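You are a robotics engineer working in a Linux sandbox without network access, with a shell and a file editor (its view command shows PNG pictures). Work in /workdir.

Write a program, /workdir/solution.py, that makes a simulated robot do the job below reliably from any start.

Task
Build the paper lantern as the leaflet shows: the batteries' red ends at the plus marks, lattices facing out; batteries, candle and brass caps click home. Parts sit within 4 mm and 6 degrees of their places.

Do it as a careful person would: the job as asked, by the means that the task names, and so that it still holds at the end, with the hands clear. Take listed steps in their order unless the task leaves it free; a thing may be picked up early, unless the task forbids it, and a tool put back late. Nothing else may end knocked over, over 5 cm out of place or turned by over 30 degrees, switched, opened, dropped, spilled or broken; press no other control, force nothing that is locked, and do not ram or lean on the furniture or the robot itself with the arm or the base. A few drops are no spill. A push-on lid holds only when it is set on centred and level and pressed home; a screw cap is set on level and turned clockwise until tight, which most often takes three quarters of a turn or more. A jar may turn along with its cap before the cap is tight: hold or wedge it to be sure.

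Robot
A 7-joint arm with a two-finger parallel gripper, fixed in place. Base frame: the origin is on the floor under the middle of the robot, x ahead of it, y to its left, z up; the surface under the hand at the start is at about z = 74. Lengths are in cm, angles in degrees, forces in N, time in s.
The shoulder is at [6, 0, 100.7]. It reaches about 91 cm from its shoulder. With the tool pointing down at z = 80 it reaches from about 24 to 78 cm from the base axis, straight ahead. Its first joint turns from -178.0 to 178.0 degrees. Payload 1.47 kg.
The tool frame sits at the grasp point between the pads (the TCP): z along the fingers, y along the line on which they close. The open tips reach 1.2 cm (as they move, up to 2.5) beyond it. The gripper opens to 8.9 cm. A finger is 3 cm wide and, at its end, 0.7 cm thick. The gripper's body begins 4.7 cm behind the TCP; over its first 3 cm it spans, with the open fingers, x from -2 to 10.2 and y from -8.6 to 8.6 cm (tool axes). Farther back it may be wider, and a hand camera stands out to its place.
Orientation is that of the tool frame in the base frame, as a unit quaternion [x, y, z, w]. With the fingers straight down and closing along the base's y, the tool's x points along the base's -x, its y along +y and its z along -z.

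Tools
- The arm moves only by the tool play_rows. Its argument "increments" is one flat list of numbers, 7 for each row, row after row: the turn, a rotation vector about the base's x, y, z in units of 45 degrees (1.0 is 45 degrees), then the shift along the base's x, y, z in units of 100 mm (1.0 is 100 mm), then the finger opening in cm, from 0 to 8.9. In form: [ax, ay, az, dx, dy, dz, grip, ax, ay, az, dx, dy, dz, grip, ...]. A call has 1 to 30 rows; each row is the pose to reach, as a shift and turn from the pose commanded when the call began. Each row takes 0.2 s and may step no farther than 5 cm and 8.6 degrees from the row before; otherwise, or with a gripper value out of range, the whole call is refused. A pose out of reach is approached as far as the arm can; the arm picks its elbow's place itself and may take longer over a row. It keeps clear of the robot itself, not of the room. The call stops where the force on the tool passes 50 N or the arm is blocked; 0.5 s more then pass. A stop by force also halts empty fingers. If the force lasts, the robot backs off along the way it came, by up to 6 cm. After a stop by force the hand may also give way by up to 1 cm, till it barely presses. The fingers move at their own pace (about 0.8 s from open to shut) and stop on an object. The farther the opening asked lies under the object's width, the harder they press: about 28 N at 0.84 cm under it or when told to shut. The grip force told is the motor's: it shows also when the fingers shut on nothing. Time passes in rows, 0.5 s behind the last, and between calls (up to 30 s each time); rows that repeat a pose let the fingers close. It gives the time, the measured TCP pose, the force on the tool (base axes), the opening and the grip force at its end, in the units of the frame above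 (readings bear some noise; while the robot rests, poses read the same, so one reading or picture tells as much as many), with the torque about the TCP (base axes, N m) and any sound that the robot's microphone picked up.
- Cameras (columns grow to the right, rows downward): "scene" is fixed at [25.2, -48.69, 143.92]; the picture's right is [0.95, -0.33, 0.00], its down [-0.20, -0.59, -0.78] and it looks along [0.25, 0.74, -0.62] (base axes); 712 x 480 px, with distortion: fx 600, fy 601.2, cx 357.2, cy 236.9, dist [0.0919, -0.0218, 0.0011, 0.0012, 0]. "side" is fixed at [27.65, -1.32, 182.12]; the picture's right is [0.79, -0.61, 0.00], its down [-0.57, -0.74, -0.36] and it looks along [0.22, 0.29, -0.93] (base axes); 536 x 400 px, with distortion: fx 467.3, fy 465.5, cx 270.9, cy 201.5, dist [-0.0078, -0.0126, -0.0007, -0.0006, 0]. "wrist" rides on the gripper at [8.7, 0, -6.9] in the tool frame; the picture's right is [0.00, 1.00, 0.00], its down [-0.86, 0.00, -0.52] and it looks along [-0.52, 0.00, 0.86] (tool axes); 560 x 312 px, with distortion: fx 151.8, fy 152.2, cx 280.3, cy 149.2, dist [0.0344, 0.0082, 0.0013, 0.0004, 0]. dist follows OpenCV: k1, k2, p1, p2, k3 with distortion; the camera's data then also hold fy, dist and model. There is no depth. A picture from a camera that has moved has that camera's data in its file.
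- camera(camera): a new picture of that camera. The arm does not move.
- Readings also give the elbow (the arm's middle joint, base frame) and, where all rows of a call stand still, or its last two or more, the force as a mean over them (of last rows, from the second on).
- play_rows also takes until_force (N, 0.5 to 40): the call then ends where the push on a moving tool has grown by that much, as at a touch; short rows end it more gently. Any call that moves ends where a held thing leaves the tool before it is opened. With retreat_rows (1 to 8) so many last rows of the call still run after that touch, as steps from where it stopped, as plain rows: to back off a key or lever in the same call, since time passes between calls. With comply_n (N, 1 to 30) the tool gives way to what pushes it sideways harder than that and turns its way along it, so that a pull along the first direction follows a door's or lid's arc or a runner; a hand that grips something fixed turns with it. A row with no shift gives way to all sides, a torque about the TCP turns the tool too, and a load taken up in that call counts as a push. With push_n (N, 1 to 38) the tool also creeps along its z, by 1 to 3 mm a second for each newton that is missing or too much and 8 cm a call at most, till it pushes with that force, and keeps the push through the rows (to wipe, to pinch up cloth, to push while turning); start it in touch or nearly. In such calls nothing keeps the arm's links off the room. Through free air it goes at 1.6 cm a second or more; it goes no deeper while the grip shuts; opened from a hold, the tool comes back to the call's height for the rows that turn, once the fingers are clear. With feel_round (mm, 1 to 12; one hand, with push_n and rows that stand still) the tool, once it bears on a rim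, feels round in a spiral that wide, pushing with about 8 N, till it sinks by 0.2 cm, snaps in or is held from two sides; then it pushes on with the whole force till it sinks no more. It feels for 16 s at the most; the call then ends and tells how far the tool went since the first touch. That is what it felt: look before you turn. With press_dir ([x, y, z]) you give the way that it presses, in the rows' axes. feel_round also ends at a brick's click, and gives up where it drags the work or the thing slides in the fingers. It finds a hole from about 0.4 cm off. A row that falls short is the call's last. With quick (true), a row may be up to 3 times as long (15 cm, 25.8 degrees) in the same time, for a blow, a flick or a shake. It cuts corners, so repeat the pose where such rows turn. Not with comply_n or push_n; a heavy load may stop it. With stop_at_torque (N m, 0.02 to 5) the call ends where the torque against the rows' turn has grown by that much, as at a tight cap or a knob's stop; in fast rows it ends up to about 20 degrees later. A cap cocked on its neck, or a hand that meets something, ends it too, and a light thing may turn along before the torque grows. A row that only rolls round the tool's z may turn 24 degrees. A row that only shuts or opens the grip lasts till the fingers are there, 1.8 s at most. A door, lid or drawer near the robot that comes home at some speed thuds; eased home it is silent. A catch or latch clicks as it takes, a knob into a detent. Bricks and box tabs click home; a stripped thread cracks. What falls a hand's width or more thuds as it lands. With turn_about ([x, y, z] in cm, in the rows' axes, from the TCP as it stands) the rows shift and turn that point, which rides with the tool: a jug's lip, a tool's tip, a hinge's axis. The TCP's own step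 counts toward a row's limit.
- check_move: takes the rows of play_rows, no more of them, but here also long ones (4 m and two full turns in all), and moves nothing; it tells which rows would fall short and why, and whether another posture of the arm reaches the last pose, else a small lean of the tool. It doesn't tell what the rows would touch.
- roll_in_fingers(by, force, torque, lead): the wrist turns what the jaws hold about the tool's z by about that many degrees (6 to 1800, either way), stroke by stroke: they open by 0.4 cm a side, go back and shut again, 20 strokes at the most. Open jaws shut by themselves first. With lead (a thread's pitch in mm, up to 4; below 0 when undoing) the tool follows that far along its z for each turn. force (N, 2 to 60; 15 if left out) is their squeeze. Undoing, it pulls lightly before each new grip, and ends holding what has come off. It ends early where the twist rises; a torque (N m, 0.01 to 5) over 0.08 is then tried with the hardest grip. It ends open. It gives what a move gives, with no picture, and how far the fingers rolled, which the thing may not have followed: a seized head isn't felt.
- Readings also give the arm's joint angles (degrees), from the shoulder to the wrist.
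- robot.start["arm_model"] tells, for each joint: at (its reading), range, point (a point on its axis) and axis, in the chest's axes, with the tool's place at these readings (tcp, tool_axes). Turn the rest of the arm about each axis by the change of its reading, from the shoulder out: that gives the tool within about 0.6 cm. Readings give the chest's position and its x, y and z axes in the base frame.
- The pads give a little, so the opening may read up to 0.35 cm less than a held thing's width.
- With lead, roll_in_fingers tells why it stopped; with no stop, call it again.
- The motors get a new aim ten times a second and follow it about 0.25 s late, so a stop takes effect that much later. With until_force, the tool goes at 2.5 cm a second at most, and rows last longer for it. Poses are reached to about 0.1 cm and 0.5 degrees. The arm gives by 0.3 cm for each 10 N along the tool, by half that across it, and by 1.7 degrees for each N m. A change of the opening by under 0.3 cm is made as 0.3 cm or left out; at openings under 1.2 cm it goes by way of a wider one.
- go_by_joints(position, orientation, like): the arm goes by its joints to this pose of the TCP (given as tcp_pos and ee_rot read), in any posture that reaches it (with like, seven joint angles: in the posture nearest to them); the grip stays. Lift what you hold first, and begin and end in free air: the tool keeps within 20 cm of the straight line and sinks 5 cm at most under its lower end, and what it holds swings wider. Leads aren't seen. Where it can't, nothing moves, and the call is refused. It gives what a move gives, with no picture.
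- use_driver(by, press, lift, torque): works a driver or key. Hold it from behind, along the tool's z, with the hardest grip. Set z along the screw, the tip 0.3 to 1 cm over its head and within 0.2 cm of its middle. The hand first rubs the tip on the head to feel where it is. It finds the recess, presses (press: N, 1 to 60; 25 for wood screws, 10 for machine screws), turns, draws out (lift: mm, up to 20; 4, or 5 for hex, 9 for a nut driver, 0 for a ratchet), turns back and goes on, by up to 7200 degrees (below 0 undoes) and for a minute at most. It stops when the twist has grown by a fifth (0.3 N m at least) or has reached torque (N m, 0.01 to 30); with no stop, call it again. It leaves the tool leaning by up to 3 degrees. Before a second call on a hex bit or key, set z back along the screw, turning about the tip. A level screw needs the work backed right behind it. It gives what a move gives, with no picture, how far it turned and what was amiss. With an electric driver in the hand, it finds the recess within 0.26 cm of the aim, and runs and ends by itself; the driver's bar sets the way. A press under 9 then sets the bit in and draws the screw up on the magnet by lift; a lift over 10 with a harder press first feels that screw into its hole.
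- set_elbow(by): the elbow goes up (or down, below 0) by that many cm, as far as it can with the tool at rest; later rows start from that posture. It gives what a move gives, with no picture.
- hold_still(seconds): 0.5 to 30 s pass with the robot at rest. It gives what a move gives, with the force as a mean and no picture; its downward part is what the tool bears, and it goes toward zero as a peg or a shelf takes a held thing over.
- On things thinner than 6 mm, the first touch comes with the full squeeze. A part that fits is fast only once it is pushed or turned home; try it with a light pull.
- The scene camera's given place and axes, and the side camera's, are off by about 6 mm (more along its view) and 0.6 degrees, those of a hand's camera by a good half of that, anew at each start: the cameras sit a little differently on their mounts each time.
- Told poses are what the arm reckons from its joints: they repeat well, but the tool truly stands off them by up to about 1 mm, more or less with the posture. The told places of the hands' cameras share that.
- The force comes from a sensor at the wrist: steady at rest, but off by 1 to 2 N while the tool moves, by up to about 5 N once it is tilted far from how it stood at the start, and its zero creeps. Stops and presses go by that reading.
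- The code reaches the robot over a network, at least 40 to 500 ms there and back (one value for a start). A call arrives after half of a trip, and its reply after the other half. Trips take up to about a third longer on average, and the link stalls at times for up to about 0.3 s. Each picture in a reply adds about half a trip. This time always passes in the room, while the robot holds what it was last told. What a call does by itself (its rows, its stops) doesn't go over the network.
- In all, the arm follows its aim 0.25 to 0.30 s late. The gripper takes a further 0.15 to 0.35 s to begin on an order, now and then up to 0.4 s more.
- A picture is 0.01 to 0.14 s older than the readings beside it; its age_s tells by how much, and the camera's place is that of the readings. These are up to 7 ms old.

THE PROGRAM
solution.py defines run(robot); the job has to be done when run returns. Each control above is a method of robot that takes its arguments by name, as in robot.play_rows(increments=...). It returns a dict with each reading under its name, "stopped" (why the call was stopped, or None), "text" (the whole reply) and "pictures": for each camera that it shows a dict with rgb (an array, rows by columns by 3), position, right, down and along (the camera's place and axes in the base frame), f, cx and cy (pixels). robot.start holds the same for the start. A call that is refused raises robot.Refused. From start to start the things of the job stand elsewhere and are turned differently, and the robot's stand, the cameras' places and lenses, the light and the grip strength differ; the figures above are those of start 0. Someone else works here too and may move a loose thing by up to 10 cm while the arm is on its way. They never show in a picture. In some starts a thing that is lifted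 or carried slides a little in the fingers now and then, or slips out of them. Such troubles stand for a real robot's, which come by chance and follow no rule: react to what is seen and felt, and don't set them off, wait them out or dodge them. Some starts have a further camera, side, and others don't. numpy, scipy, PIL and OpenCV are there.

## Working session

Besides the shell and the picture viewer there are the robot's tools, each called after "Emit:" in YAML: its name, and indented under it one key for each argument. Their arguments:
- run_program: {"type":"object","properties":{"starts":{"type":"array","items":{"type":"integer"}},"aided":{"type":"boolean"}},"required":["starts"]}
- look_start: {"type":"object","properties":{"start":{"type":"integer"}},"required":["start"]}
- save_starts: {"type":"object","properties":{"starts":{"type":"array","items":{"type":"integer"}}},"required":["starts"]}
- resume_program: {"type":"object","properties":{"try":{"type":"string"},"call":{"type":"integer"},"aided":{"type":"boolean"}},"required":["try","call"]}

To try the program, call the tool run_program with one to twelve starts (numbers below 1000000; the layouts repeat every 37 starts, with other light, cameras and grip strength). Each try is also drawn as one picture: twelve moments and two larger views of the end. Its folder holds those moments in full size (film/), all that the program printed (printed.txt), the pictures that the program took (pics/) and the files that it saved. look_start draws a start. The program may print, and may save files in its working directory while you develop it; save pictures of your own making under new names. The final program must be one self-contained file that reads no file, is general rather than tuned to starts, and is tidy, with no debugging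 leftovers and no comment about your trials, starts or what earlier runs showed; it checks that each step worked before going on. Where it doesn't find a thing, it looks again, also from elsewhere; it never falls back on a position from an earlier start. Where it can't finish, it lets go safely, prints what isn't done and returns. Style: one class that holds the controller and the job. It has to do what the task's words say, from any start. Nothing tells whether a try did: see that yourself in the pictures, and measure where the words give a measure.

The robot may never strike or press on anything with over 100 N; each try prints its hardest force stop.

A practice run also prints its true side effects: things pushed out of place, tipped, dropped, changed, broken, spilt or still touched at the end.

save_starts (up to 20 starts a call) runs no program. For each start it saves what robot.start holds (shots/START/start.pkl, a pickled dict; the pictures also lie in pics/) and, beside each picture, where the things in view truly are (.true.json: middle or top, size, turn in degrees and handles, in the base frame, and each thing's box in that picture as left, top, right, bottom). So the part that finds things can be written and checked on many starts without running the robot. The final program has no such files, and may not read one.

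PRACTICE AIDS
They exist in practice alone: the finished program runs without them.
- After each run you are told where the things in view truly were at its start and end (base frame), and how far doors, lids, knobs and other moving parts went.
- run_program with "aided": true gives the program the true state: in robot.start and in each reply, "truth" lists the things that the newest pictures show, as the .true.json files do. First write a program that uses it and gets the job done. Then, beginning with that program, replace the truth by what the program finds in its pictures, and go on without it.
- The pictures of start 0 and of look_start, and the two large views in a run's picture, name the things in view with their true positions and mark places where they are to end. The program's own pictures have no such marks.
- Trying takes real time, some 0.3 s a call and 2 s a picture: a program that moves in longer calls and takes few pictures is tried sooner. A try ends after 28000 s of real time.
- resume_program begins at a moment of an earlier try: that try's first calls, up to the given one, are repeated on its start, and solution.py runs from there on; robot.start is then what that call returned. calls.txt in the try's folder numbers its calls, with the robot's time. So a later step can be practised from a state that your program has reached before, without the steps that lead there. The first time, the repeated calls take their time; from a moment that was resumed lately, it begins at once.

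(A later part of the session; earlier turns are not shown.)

```bash
cd /workdir && cat src/b_model.py src/d_find.py
```

```text
# ---------------------------------------------------------------- the hand

CAMERA_PLACE = np.array([8.7, 0, -6.9])
SIGHT = unit([-0.38, 0, 0.92])
WIDEST = 8.9
HAND_BODY = [
    solid([(sx * x, sy * y, z) for x, y, z in ((2.0, 4.8, -4.6), (2.3, 5.2, -5.5), (3.7, 5.0, -13))
           for sx in (-1, 1) for sy in (-1, 1)]),
    lathe([(5.0, -13), (5.0, -30)], 10),
    block((-5.5, -3), 2.2, (-13, -8.4))]
HAND_CAMERA = [
    solid([(x, y, z) for x, z in ((7.3, -7.6), (10.1, -5.9), (11.6, -8.5), (8.8, -10.2)) for y in (-1.6, 1.6)]),
    solid([(x, y, z) for x, z in ((8, -8.4), (9, -10), (3, -13.8), (3, -12)) for y in (-0.7, 0.7)])]
FINGER_CACHE = {}


def tip_reach(opening):
    """How far the finger tips stand beyond the TCP."""
    return np.sqrt(5.5 ** 2 - ((opening - 1.8) / 2) ** 2) - 3


def hand_solids(opening):
    """Fingers, links and body in the tool frame."""
    opening = round(opening * 20) / 20
    if opening not in FINGER_CACHE:
        y, z = opening / 2, tip_reach(opening)
        elbow_y, elbow_z = np.interp(opening, (0, 3.2, 6, 8.9), (5.1, 6.6, 7.7, 8.6)), z - 7.5
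        outlines = [(1.5, [(y, z), (y + 0.7, z), (y + 0.7, z - 5), (y, z - 5)]),
                    (1.0, [(y + 0.7, z - 1.5), (y + 1.3, z - 1.5), (y + 1.3, z - 5), (y + 0.7, z - 5)]),
                    (1.6, [(y + 0.1, z - 5), (y + 1.6, z - 4.3), (elbow_y, elbow_z + 0.6),
                           (elbow_y, elbow_z - 0.8), (3, -9.5)])]
        FINGER_CACHE[opening] = [solid([(x, side * y, z) for y, z in outline for x in (-half, half)])
                                 for half, outline in outlines for side in (-1, 1)] + HAND_BODY
    return FINGER_CACHE[opening]


# ---------------------------------------------------------------- the parts
#
# Traits of a model:
#   colours: (material, points) that tell it from other things and from itself turned round
#   face:    the same for a flat thing that has fallen over
#   plan:    (material, x span, y span, weight), how it looks from above at the height plan_z
#   lies:    the ways in which it rests on the ground under that plan
#   twins:   the turns about its z that leave it the same

ROUND = 24
TABLE = 74.0
MAT_TOP = TABLE + 0.8
CORNERS = [(6, 6), (-6, 6), (-6, -6), (6, -6)]
# The corners of the paper in a panel, from its middle.
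WINDOW = np.c_[np.sign(CORNERS) * (4.4, 5.1), np.zeros(4)]


def spots(xs, ys, zs):
    return np.array(list(itertools.product(xs, ys, zs)), float)


def framed(material, x, y, rim):
    """The plan of a rectangle of some material with none of it round about."""
    return [(material, (-x, x), (-y, y), 1)] + [
        (material, *spans, -0.25) for side in (-1, 1)
        for spans in ((sorted((side * (x + rim), side * (x + 2 * rim))), (-y, y)),
                      ((-x, x), sorted((side * (y + rim), side * (y + 2 * rim)))))]


def turned(lies, step):
    return [turn(Z, yaw) @ T for T in lies for yaw in range(0, 360, step)]


def mat_shape(name, holders, colours):
    """The origin lies in the top face; the holders are towards +y."""
    return shape(name, [block(14.4, 16.4, (-0.8, 0))], plain=holders, spacing=1.0, colours=colours,
                 plan=framed("pale", 14, 16, 1.2), plan_z=0.8, lies=turned([shift(z=0.8)], 90), twins=1)


def post_mat_shape():
    holders = [block((x - 1.3, x + 1.3), (4.9, 7.5), (0, 2)) for x in POST_ROW]
    cradles = [block((7.4, 12.6), (y - 0.4, y + 0.4), (0, 0.4)) for y in (-8.5, -13.5)]
    clips = [block((x - 0.3, x + 0.3), (y + side - 0.15, y + side + 0.15), (0, 1.15))
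             for x in (8.1, 11.9) for y in (-8.5, -13.5) for side in (-0.88, 0.88)]
    return mat_shape("mat of the posts", holders + cradles + clips, [("timber", spots(POST_ROW, [6.2], [4, 7, 10]))])


def panel_mat_shape():
    racks = [block((x - 6.2, x + 6.2), (y - 0.9, y + 0.9), (0, 1.4)) for x in (-7.2, 7.2) for y in (0.5, 7.5)]
    return mat_shape("mat of the panels", racks, [("pink", spots([4.5, 7.2, 9.9], [0.5, 7.5], [4, 8]))])


def leaflet_shape():
    """The origin lies in the lower edge; the board leans back towards +y."""
    board = solid([(x, y + back, z) for x in (-20.5, 20.5) for y, z in ((0, 0), (14.5, 25.1)) for back in (0, 0.3)])
    plan = [("grey", (-20, 20), (0.3, 6), 1), ("table", (-20, 20), (0.3, 6), -0.5),
            ("grey", (-20, 20), (-3, -0.5), -0.6), ("grey", (-24, -21.5), (-1, 0.5), -0.2),
            ("grey", (21.5, 24), (-1, 0.5), -0.2)]
    return shape("leaflet", [board], spacing=1.5, colours=[("grey", spots(range(-18, 19, 6), [0.4], [0.7]))],
                 plan=plan, plan_z=0, lies=[np.eye(4)], twins=1,
                 room=[solid([(x, y, z) for x in (-22.5, 22.5) for y, z in ((-0.4, 0), (13, 27), (19, 27), (19, 0))])])


def plinth_shape():
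    """The origin lies in the top face; the plus marks are towards +x."""
    solids = [block(8, 8, (-2.8, 0)), lathe([(2.0, 0), (2.0, 0.7)])]
    marks = [edge for x, y in CORNERS for edge in loop(square(x, y, 0, 0.625), Z)] + loop(ring(1.6, 0.7), Z)
    for y in (-3.4, 3.4):
        solids.append(block(2.6, (y - 0.4, y + 0.4), (0, 0.4)))
        solids += [block(sorted((side * 2.62, side * 2.9)), (y - 0.5, y + 0.5), (0, 1.15)) for side in (-1, 1)]
        solids += [block((x - 0.28, x + 0.28), sorted((y + side * 0.75, y + side * 1.01)), (0, 1.15))
                   for x in (-1.9, 1.9) for side in (-1, 1)]
    colours = [("wood", spots([-5, 5], [-1, 1], [0])), ("wood", spots([-2, 2], [-6, 6], [0])),
               ("pink", spots([3.3, 3.7], [-3.4, 3.4], [0.1]))]
    return shape("plinth", solids, marks, colours=colours, plan=framed("wood", 7.5, 7.5, 1.5), plan_z=2.8,
                 lies=turned([shift(z=2.8)], 90), twins=1)


def post_shape():
    """The origin lies in the shoulder; the grooves face +x and +y."""
    body, rim, floor = (0, 12), 0.375, 0.5
    tenon = solid(square(0, 0, 0, 0.58) + square(0, 0, -1.7, 0.58) + square(0, 0, -1.85, 0.43))
    solids = [block((-1, floor), (-1, floor), body), block((floor, 1), (-1, -rim), body),
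              block((-1, -rim), (floor, 1), body), block((rim, 1), (rim, 1), body),
              lathe([(0.35, 12), (0.35, 13.9), (0.2, 14.4)], 12), tenon]
    lies = [shift(z=height) @ turn(Y, 90 + tilt) @ shift(z=-5.1) @ turn(Z, roll) for roll in (0, 90, 45)
            for tilt, height in ((0, 1), (0, 2.2), (0, 3), (-13, 2.6), (13, 2.6), (-28, 4.5), (28, 4.5))]
    return shape("post", solids, middle=(0, 0, 5.1), plan=framed("wood", 6.5, 0.8, 0.7), plan_z=1.5,
                 colours=[("timber", spots([0], [0], [2, 4, 6, 8, 10])), ("brass", spots([0], [0], [13.2, 13.8]))],
                 lies=turned(lies, 180), twins=1)


def panel_shape(name, paper):
    """The origin lies in the lower edge; the lattice faces -y."""
    window = apply(shift(z=5.9) @ turn(X, 90), WINDOW)
    marks = loop(window - 0.3 * Y, -Y) + loop(window + 0.3 * Y, Y)
    columns, rows = np.linspace(-3.5, 3.5, 5), (1.45, 4.5, 7.3, 10.35)
    frame = np.vstack([spots((-4.9, 4.9), [0], rows), spots(columns, [0], (0.4, 11.4))])
    face = [(paper, spots(columns, [0], rows)), ("timber", frame)]
    return shape(name, [block(5.45, 0.3, (0, 11.8))], marks, lies=[np.eye(4)], twins=1,
                 colours=[("timber", spots([-4, -2, 0, 2, 4], [0], [11.4]))], face=face)


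def rail_shape():
    """The origin is the middle; the notches face +z."""
    solids = [block(8.4, 1, (-0.6, 0)), block(4.95, 1, (0, 0.6)),
              block((-8.4, -7.05), 1, (0, 0.6)), block((7.05, 8.4), 1, (0, 0.6))]
    marks = [edge for x in (-6, 6) for z, normal in ((0, Z), (-0.6, -Z))
             for edge in loop(square(x, 0, z, 0.43), normal)]
    lies = [shift(z=0.6 + 0.4 * abs(np.sin(np.radians(roll)))) @ turn(X, roll) for roll in range(0, 360, 30)]
    return shape("rail", solids, marks, colours=[("wood", spots([-7.7, -4, -2, 0, 2, 4, 7.7], [0], [0]))],
                 plan=framed("wood", 8, 0.7, 0.8), plan_z=1.2, lies=lies, twins=2)


def roof_shape():
    """The origin lies in the plug's lower face."""
    def outline(z):
        return [(a * p, b * q, z) for p, q in ((5.6, 4.0), (4.0, 5.6)) for a in (-1, 1) for b in (-1, 1)]
    solids = [solid(square(0, 0, 0, 4.7) + square(0, 0, 0.2, 4.9) + square(0, 0, 0.6, 4.9)),
              solid(outline(0.6) + outline(0.9) + square(0, 0, 2.2, 0.9)),
              lathe([(0.88, 2.2), (0.88, 4.2), (0.5, 4.6)], 16)]
    return shape("roof", solids, plan=framed("dark", 5, 5, 1), plan_z=1,
                 lies=[np.eye(4)] + turned([shift(z=0.1) @ turn(X, 7)], 90),
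                 colours=[("dark", spots([-3.5, 3.5], [-3.5, 3.5], [1.2])), ("brass", spots([0], [0], [3.2]))],
                 twins=4)


def battery_shape():
    """The origin is the middle; the red end is towards +z."""
    plan = [("red", (1.1, 2.2), (-0.4, 0.4), 0.6), ("dark", (-2.2, 0.5), (-0.4, 0.4), 0.4)]
    return shape("battery", [lathe([(0.68, -2.48), (0.68, 2.38)])], band(0.68, 0.95), spacing=0.2, middle=(0, 0, 0),
                 plan=plan, plan_z=0.7,
                 colours=[("red", spots([0], [0], [1.5, 1.9])), ("dark", spots([0], [0], [-1.8, -0.8, 0]))],
                 lies=[shift(z=0.7 + abs(tilt) / 30) @ turn(Y, 90 + tilt) for tilt in (0, -14, 14)], twins=ROUND)


def candle_shape():
    """The origin lies in the base."""
    solids = [lathe([(1.5, 0), (1.5, 4.25)]), lathe([(0.3, 4.25), (0.44, 4.9), (0.3, 5.7), (0.1, 6.2)], 10)]
    return shape("candle", solids, middle=(0, 0, 2.1), plan=[("cream", (-1.6, 1.6), (-1.2, 1.2), 1)], plan_z=2,
                 colours=[("cream", spots([-0.7, 0.7], [-0.7, 0.7], [1, 2.5])), ("flame", spots([0], [0], [5.1, 5.5]))],
                 lies=[np.eye(4)] + turned([shift(-2.1, 0, 1.5) @ turn(Y, 90)], 45), twins=ROUND)


def cap_shape():
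    """The origin lies in the open end."""
    return shape("cap", [lathe([(0.82, 0), (0.82, 1.2), (0.65, 1.55), (0.3, 1.8)], 20)], spacing=0.15,
                 plan=framed("brass", 0.5, 0.5, 1.2), plan_z=0.85,
                 colours=[("brass", spots([-0.3, 0.3], [-0.3, 0.3], [0.5, 1.1]))],
                 lies=[np.eye(4)] + turned([shift(-0.85, 0, 0.82) @ turn(Y, 90)], 45), twins=ROUND)


POST_ROW = (-9.5, -3, 3.5, 10)
POST_MAT, PANEL_MAT, LEAFLET = post_mat_shape(), panel_mat_shape(), leaflet_shape()
PLINTH, POST, RAIL, ROOF = plinth_shape(), post_shape(), rail_shape(), roof_shape()
CREAM_PANEL, RED_PANEL = PANELS = panel_shape("cream panel", "grey"), panel_shape("red panel", "red")
BATTERY, CANDLE, CAP = battery_shape(), candle_shape(), cap_shape()
RACKED = {
    "mat of the posts": [(POST, shift(x, 6.2, 2)) for x in POST_ROW],
    "mat of the panels": [(model, shift(x, y)) for model, x in ((CREAM_PANEL, -7.2), (RED_PANEL, 7.2))
                          for y in (0.5, 7.5)]}
STOCK = [(PANEL_MAT, 1), (POST_MAT, 1), (LEAFLET, 1), (PLINTH, 1), (ROOF, 1), (RAIL, 4), (CANDLE, 1), (BATTERY, 2),
         (CAP, 4), (POST, 4), (CREAM_PANEL, 2), (RED_PANEL, 2)]


def leaflet_steps():
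    """The seats, step by step as the leaflet shows them."""
    def sides(yaws, T):
        return [turn(Z, yaw) @ shift(y=-6) @ T for yaw in yaws]
    steps = [("batteries", BATTERY, [shift(0, y, 1.1) @ turn(Y, 90) for y in (-3.4, 3.4)], 0.75),
             ("candle", CANDLE, [np.eye(4)], 0.7),
             ("posts", POST, sides((0, 90, 180, 270), shift(x=-6)), 1.85),
             ("cream panels", CREAM_PANEL, sides((0, 180), np.eye(4)), 12),
             ("red panels", RED_PANEL, sides((90, 270), np.eye(4)), 12),
             ("lower rails", RAIL, sides((0, 180), shift(z=12.6)), 2.4),
             ("upper rails", RAIL, sides((90, 270), shift(z=12.6) @ turn(X, 180)), 1.8),
             ("brass caps", CAP, [shift(x, y, 13.2) for x, y in CORNERS], 1.2),
             ("roof", ROOF, [shift(z=12.6)], 0.6)]
    return [(name, [SimpleNamespace(key=(name, k), model=model, pose=T, entry=entry, part=None, tries=0)
                    for k, T in enumerate(poses)]) for name, model, poses, entry in steps]


def way(axes, width, anchor, depth, contacts, least, cost=0.0, slant=0, thinnest=None):
    """A way to take a part: the fingers close along one of the axes (without axes: across z, or slanted that much).

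    The anchor is best held that deep behind the tips; at least so many contacts must lie on the pads.
    A way with a cost only serves to move the part to where it can be taken better; the part may then
    turn between the fingers until it is at its thinnest.
    """
    return SimpleNamespace(axes=axes, width=width, anchor=np.array(anchor, float), depth=depth, contacts=contacts,
                           least=least, cost=cost, slant=slant, thinnest=thinnest or width)


def pinch(axes, width, z, depth, cost, **traits):
    """A way to take a round part by a single point of its axis."""
    return way(axes, width, (0, 0, z), depth, spots([-0.1, 0.1], [-0.1, 0.1], [z]), 4, cost, **traits)


def on_axis(low, high):
    return spots([0], [0], np.arange(low, high + 0.01, 0.1))


FROM_TOP = way([Y], 0.6, (0, 0, 9.8), 2.5, spots(np.arange(-5, 5.1, 0.25), [0], [9.5, 10, 11.5]), 14)
POST_SIDE = np.vstack([on_axis(0.2, 11.8) + (across, across, 0) for across in (-0.6, 0, 0.6)])
RAIL_AXIS = spots(np.arange(-4.5, 4.6, 0.25), [0], [0])
RAIL_SIDE = spots(RAIL_AXIS[:, 0], [0], [-0.4, 0, 0.4])
WAYS = {
    "battery": [way(None, 1.4, (0, 0, 0), 0.4, on_axis(-2.3, 2.3), 9), pinch([Z], 5, 0, 0.45, 1.0)]
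    + [way(None, 1.4, (0, 0, z), 0.4, on_axis(-2.3, 2.3), 7, 1.5) for z in (-1.5, 1.5)],
    "candle": [way(None, 3, (0, 0, 2.6), 1.0, on_axis(0.2, 4.1), 14), pinch([Z], 6.2, 3.1, 1.0, 3.0, thinnest=5.8)]
    + [way(None, 3, (0, 0, z), 1.0, on_axis(0.2, 4.1), 8, 2.0) for z in (0.8, 3.6)],
    "post": [way([X, Y], 2, (0, 0, 9.4), 1.4, on_axis(7, 11.8), 18)]
    + [way([X, Y], 2, (0, 0, z), 1.0, POST_SIDE, 30, 0.6) for z in (2, 5, 7.5, 9.5)]
    + [way(turn(Z, roll)[:3, :2].T, 2.25, (0, 0, z), 0.9, POST_SIDE, 30, 1.5)
       for z in (2, 6, 10) for roll in (-20, 20)],
    "cream panel": [FROM_TOP], "red panel": [FROM_TOP],
    "rail": [way([Y], 2, (0, 0, 0), 0.35, RAIL_SIDE, 9)]
    + [way([turn(X, side * roll)[:3, 1]], 2.3, (0, 0, 0), 0.55, RAIL_AXIS, 9, 1.0, thinnest=2)
       for roll in (11, 22, 31, 40) for side in (-1, 1)]
    + [way([axis], width, (0, 0, 0), depth, RAIL_SIDE, 4, 1.5) for axis, width, depth in ((Y, 2, 0.1), (Z, 1.2, 0.5))],
    "cap": [way(None, 1.64, (0, 0, 0.7), 0.5, on_axis(0.1, 1.2), 7), pinch([Z], 1.8, 0.9, 0.55, 1.5)]
    + [pinch(None, 2.05, 0.75, 0.55, 2.5, slant=slant, thinnest=1.64) for slant in (22, 45, 67)],
    "roof": [way(None, 1.76, (0, 0, 3.4), 0.9, on_axis(2.4, 4.2), 11)]}
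# How far a panel may lean in its rack.
LEANS = (0, -4, 4, -8, 8)
# A panel is the same either way up.
UPENDED = shift(z=11.8) @ turn(Y, 180)
# How far a part is lifted straight up to be clear of its holder.
LIFT = {"post": 2.8}
# From what lean a part that is let go falls back onto its base.
RIGHTS_ITSELF = {"cap": 24, "candle": 16, "rail": 12, "battery": 16}
# The axis that points up when a part is set aside; None lays it on its side.
< truncated lines 269-326 >
... any(depth_in(body, points).max() > -0.1 for points, q in cores for body in q.model.solids)


def ground_height(points, things):
    """The height of the table, mat or plinth under each point."""
    points = np.atleast_2d(points)
    height = np.full(len(points), TABLE)
    for item in things:
        if is_mat(item) or item.model is PLINTH:
            local = apply(inverse(item.pose), np.c_[points[:, :2], np.full(len(points), item.pose[2, 3] - 0.4)])
            height = np.where(depth_in(item.model.solids[0], local) > 0, np.maximum(height, item.pose[2, 3]), height)
    return height


def uncovered(view, others):
    """A mask of the pixels that show neither the hand nor a known thing other than a mat."""
    mask = np.ones(view.smooth.shape[:2], np.uint8)
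    screens = [(hand_solids(view.opening), view.tool)] + [(o.model.solids, o.pose) for o in others if not is_mat(o)]
    for solids, T in screens:
        to_camera = inverse(camera_of(view)) @ T
        for body in solids:
            local = apply(to_camera, body.skin)
            local = local[local[:, 2] > 0.5]
            if len(local) > 2:
                cv2.fillConvexPoly(mask, cv2.convexHull(np.round(to_pixels(view, local)).astype(np.int32)), 0)
    return cv2.erode(mask, np.ones((3, 3))).astype(np.float32)


def map_points(centre, half, height):
    steps = np.arange(-half, half, 1 / MAP_SCALE)
    x, y = np.meshgrid(centre[0] + steps, centre[1] + steps)
    return np.dstack([x, y, np.broadcast_to(height, x.shape)])


def overhead(views, points, names, others):
    """Maps of some materials at a grid of points, drawn from all views that show them."""
    maps = {name: np.full(points.shape[:2], 0.002, np.float32) for name in names}
    weight = np.full(points.shape[:2], 0.01, np.float32)
    for view in views:
        local = apply(inverse(camera_of(view)), points).astype(np.float32)
        pixels = to_pixels(view, local)
        trust = in_frame(view, pixels) * sample(uncovered(view, others), pixels) * 900 / (local ** 2).sum(2)
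        weight += trust
        for name in names:
            maps[name] += trust * sample(view.materials[name], pixels) / 255
    return {name: maps[name] / weight for name in names}


def table_outline(views, centre, half):
    """The corners of the table top, as far as the views show it."""
    points = map_points(centre, half, TABLE)
    maps = overhead(views, points, ("table", "pale"), [])
    top = cv2.morphologyEx((maps["table"] + maps["pale"] > 0.6).astype(np.uint8), cv2.MORPH_OPEN, np.ones((4, 4)))
    count, labels, stats, _ = cv2.connectedComponentsWithStats(top)
    if count < 2:
        return None
    found = points[labels == 1 + stats[1:, cv2.CC_STAT_AREA].argmax()]
    return cv2.convexHull(found[:, :2].astype(np.float32))


def proposals(model, views, others, table, centre, half, count):
    """The places and turns on the table where the views look most like the model's plan."""
    points = map_points(centre, half, TABLE)
    ground = ground_height(points.reshape(-1, 3), others).reshape(points.shape[:2])
    points[..., 2] = (TABLE if is_large(model) else ground) + model.plan_z
    names = {material for material, *_ in model.plan}
    maps = overhead(views, points, names, [other for other in others if "wood" in names or other.model is not PLINTH])
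    top = np.zeros(points.shape[:2], np.uint8)
    cv2.fillConvexPoly(top, np.round((table - points[0, 0, :2]) * MAP_SCALE).astype(np.int32), 1)
    in_reach = reach_to(points) < 88
    possible = cv2.dilate(top, np.ones((7, 7))) * (ground == TABLE if is_large(model) else in_reach)
    maps = {name: values * possible for name, values in maps.items()}
    size = max(np.hypot(np.abs(xs).max(), np.abs(ys).max()) for _, xs, ys, _ in model.plan)
    steps = np.arange(-np.ceil(size * MAP_SCALE), np.ceil(size * MAP_SCALE) + 1) / MAP_SCALE
    grid = np.dstack(np.meshgrid(steps, steps, 0))
    best, best_yaw = np.full(top.shape, -1.0), np.zeros(top.shape)
    whole = 360 if model in (BATTERY, LEAFLET) else 180
    for yaw in np.linspace(0, whole, int(whole * min(size, 10) / 50) + 1, endpoint=False):
        x, y, _ = apply(turn(Z, -yaw), grid).transpose(2, 0, 1)
        kernels = dict.fromkeys(maps, 0)
        for material, xs, ys, weight in model.plan:
            inside = (x >= xs[0]) & (x <= xs[1]) & (y >= ys[0]) & (y <= ys[1])
            kernels[material] = kernels[material] + weight * inside / inside.sum()
        score = sum(cv2.filter2D(maps[name], -1, kernels[name], borderType=cv2.BORDER_CONSTANT) for name in maps)
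        best_yaw[score > best] = yaw
        best = np.maximum(best, score)
    found = []
    while len(found) < count and best.max() > 0.3:
        at = np.unravel_index(best.argmax(), best.shape)
        found.append(flat(*points[at][:2], points[at][2] - model.plan_z, best_yaw[at]))
        best[np.linalg.norm(points[..., :2] - points[at][:2], axis=2) < max(1.5, min(size / 2.5, 8))] = -1
    return found


def top_up(T):
    """A panel's pose with its higher end for the top."""
    return T @ UPENDED if T[2, 2] < 0 else T


def window_poses(model, view):
    """The poses of a panel that would explain the four-sided patches of its paper's colour in a view."""
    lens, paper = np.vstack([np.c_[np.diag(view.focal), view.centre], Z]), view.materials[model.face[0][0]]
    for size in (3, 5):
        mask = cv2.morphologyEx(np.uint8(paper > 127), cv2.MORPH_CLOSE, np.ones((size, size)))
        for patch in cv2.findContours(mask, cv2.RETR_LIST, cv2.CHAIN_APPROX_SIMPLE)[0]:
            if cv2.contourArea(patch) > 120 and len(cv2.convexHull(patch)) > 3:
                corners = np.float32(cv2.approxPolyN(patch, 4)).reshape(4, 2)
                for first in (0, 1):
                    _, *solutions = cv2.solvePnPGeneric(WINDOW, np.roll(corners, first, 0), lens, view.dist,
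                                                        flags=cv2.SOLVEPNP_IPPE)
                    for spin, place, miss in zip(*solutions):
                        if miss < 0.06 * np.sqrt(cv2.contourArea(patch)):
                            seen = nudge(np.r_[place.ravel(), np.degrees(spin.ravel())])
                            yield top_up(camera_of(view) @ seen @ turn(X, 90) @ shift(z=-5.9))


def panel_proposals(model, views, others, centre, half, count):
    """The poses, lying, leaning or standing, in which the views look most like a panel that is not yet known."""
    known, results = [other for other in others if other.model in PANELS], []
    for T in (T for view in views for T in window_poses(model, view)):
        middle, lowest = apply(T, model.middle), apply(T, model.corners)[:, 2].min()
        if (np.linalg.norm(middle[:2] - centre[:2]) < half and TABLE - 3 < lowest < TABLE + 16
                and all(np.linalg.norm(middle - middle_of(other)) > 2.5 for other in known)):
            results.append(fit_level(model, T, nearest_views(model, T, views, others), ROUGH, others, (8, 6, 4, 3, 2)))
    return [result.pose for result in sorted(results, key=lambda result: -result.worth)[:count]]


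def nearest_views(model, T, views, others):
    """The three views that show the most of a model at a pose."""
    return sorted(views, key=lambda view: -len(visible_edges(view, model, T, others))
                  / np.linalg.norm(camera_of(view)[:3, 3] - T[:3, 3]))[:3]


def judged(result, views, others):
    """Adds to a fit how well its colours agree, and its worth as a whole."""
    result.views, result.colour = views, colour_match(result.model, result.pose, views, others)
    result.worth = result.score * (0.25 + 0.75 * result.colour)
    return result


def heights_above(points, others):
    """How far each point lies above the table or whatever else is under it."""
    under = np.full(len(points), TABLE)
    for body in [placed(other.pose, body) for other in others for body in other.model.solids]:
        if np.linalg.norm((points - body.middle)[:, :2], axis=1).min() < body.radius:
            up = np.where(np.abs(body.planes[:, 2]) < 1e-9, 1e-9, body.planes[:, 2])
            z = -(points[:, :2] @ body.planes[:, :2].T + body.planes[:, 3]) / up
            top, bottom = np.where(up > 0, z, np.inf).min(1), np.where(up < 0, z, -np.inf).max(1)
            under = np.where((top > bottom) & (top < points[:, 2] + 0.35), np.maximum(under, top), under)
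    return points[:, 2] - under


def settled(model, T, others):
    """The pose to which a thing sinks and tips if it is let go just there."""
    middle = apply(T, model.middle)
    points = apply(T, np.vstack([model.points, model.corners]))
    tips = spots(np.arange(-8, 8.1, 0.5), np.arange(-8, 8.1, 0.5), [0])
    drops = (heights_above(points, others) + np.radians(tips) @ np.cross(points - middle, Z).T).min(1)
    k = np.argmax(drops - 1e-3 * np.abs(tips).sum(1))
    return shift(*(middle - drops[k] * Z)) @ nudge(np.r_[0, 0, 0, tips[k]]) @ shift(*-middle) @ T


def agreement(model, T, view, others):
    """How well one view shows a model's edges at this very pose."""
    return fit(model, T, [view], [0.01] * 6, others, (1.5,)).score


def fit_level(model, T, views, spread, others, reaches=(4, 3, 2, 1.5)):
    """A judged fit; the spread is given for the base's axes through the model's middle."""
    return judged(fit(model, T, views, spread, others, reaches, shift(*apply(T, model.middle))), views, others)


def best_of(results):
    return max(results, key=lambda result: result.worth)


def fits_round(model, T, views, spread, others, radii, yaws=(0,)):
    """Fits that start on rings round a pose, and turned from it about the vertical."""
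    return [fit_level(model, T @ shift(*by) @ turn(T[2, :3], yaw), views, spread, others, (5, 4, 3, 2, 1.5, 1.5))
            for radius in radii for by in ring(radius, 0, 4 if radius else 1) for yaw in yaws]


def locate(model, T, views, others):
    """Measures a loose thing: the fit is shaken out of false minima, then set on what carries it."""
    best = fit_level(model, T, views, LOOSE, others)
    for _ in range(3):
        sight = unit(apply(best.pose, model.middle) - camera_of(views[-1])[:3, 3])
        rival = best_of(fit_level(model, moved(best.pose, by * axis), views, LOOSE, others)
                        for axis in (*best.pose[:3, :3].T, sight) for by in (-0.9, -0.45, 0.45, 0.9))
        best, gain = best_of([best, rival]), rival.worth - best.worth
        if gain < 0.03:
            break
    resting = best_of(fit_level(model, settled(model, moved(best.pose, -by * sight), others), views, RESTING, others)
                      for by in (0, 0.6))
    resting = fit_level(model, settled(model, resting.pose, others), views, RESTING, others)
    return resting if resting.worth > 0.88 * best.worth and resting.seen > 0.6 * best.seen else best


def rolled_right(result, others):
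    """The fit of a post with its grooves turned the way that accounts for the most edges."""
    rivals = [fit_level(POST, result.pose @ turn(Z, roll), result.views, RESTING, others) for roll in range(0, 360, 90)]
    return max(rivals, key=lambda rival: (rival.score - 0.4) * rival.seen)


def faced_right(result, others):
    """The fit of a loose panel with its higher end for the top, and its lattice on the side that shows bars."""
    grid, T = spots(np.arange(-3.5, 3.6, 0.1), [0], (3.8, 4.8, 7, 8)), result.pose
    points, wrong = apply(T, grid), 0
    for view in result.views:
        eye, pixels = camera_of(view)[:3, 3], project(view, points)
        shown = in_frame(view, pixels) & ~hidden_from(eye, points, screens_for(view, result.model, T, others))
        if shown.mean() > 0.4:
            light = np.log(sample(view.smooth, pixels[shown])[:, 0] + 8)
            bars = abs(np.mean((light - light.mean()) * np.exp(2j * np.pi * grid[shown, 0] / 1.78)))
            wrong += unit(eye - middle_of(result)) @ T[:3, 1] * np.clip(bars / 0.012 - 1, -1, 1) * shown.mean()
            result.bars = getattr(result, "bars", []) + [round(bars, 3)]  #DEV
    result.pose = top_up(T @ turn(Z, 180 * (wrong > 0)))
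    return result


def identify(model, plan, views, others):
    """The best fit among all the ways in which the model may rest under a plan's pose."""
    spread, reaches = (FLAT, (8, 6, 4, 3, 2)) if is_large(model) else (ROUGH, (5, 3, 2))
    tried = [fit_level(model, plan @ lie, views, spread, others, reaches) for lie in model.lies]
    tried.sort(key=lambda result: -result.worth)
    best = best_of(fit_level(model, result.pose, views, spread, others, (3, 2, 1.5, 1.5)) for result in tried[:3])
    return best if is_large(model) else locate(model, best.pose, views, others)


def reconsidered(result, start, others):
    """A fit, or a better one among the other ways in which the thing may rest there or where it was expected."""
    if result.model in PANELS:
        result = best_of([result] + search(result.model, result.views, others, None, middle_of(start), 5, 1))
        spun = identify(result.model, result.pose @ shift(z=5.9) @ turn(Y, 90) @ shift(z=-5.9), result.views, others)
        return faced_right(best_of([result, spun]), others)
    for _ in range(3):
        rival = identify(result.model, plan_under(start, others), result.views, others)
        result = rival if rival.worth > 1.03 * result.worth else result
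        if result.score > 0.7 or np.linalg.norm((middle_of(result) - middle_of(start))[:2]) < 0.12:
            break
        start = result
    return rolled_right(result, others) if result.model is POST else result


def convincing(result):
    """Whether a fit shows enough of the model, and that well enough, to be the thing itself."""
    large = is_large(result.model)
    least = 0.2 if large else 0.3 if result.model in (CAP, CANDLE) else 0.44
    like = result.worth > least and result.colour > (0.25 if large else 0.35)
    pale_rail = result.model is RAIL and result.score > 0.62 and result.colour > 0.2
    return (like or pale_rail) and result.seen > 18 * min(result.model.radius, 6)


def search(model, views, others, table, centre, half, wanted):
    """Up to so many things of one model that the views show and that are not among the others."""
    plans = (panel_proposals(model, views, others, centre, half, wanted + 2) if model in PANELS
             else proposals(model, views, others, table, centre, half, wanted + 3))
    found = [identify(model, plan, nearest_views(model, plan @ model.lies[0], views, others), others) for plan in plans]
    chosen = []
    for result in sorted(filter(convincing, found), key=lambda r: -r.worth):
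        if not any(overlap(result, other) for other in chosen + list(others) if other.model is model):
            chosen.append(result)
    return chosen[:wanted]


def plan_under(item, others):
    """The pose of the plan that belongs to a resting thing."""
    middle = middle_of(item)
    lengthwise = item.pose[:3, 2 if item.model.twins == ROUND or item.model is POST else 0]
    return flat(*middle[:2], ground_height(middle, others)[0], bearing(lengthwise))
```

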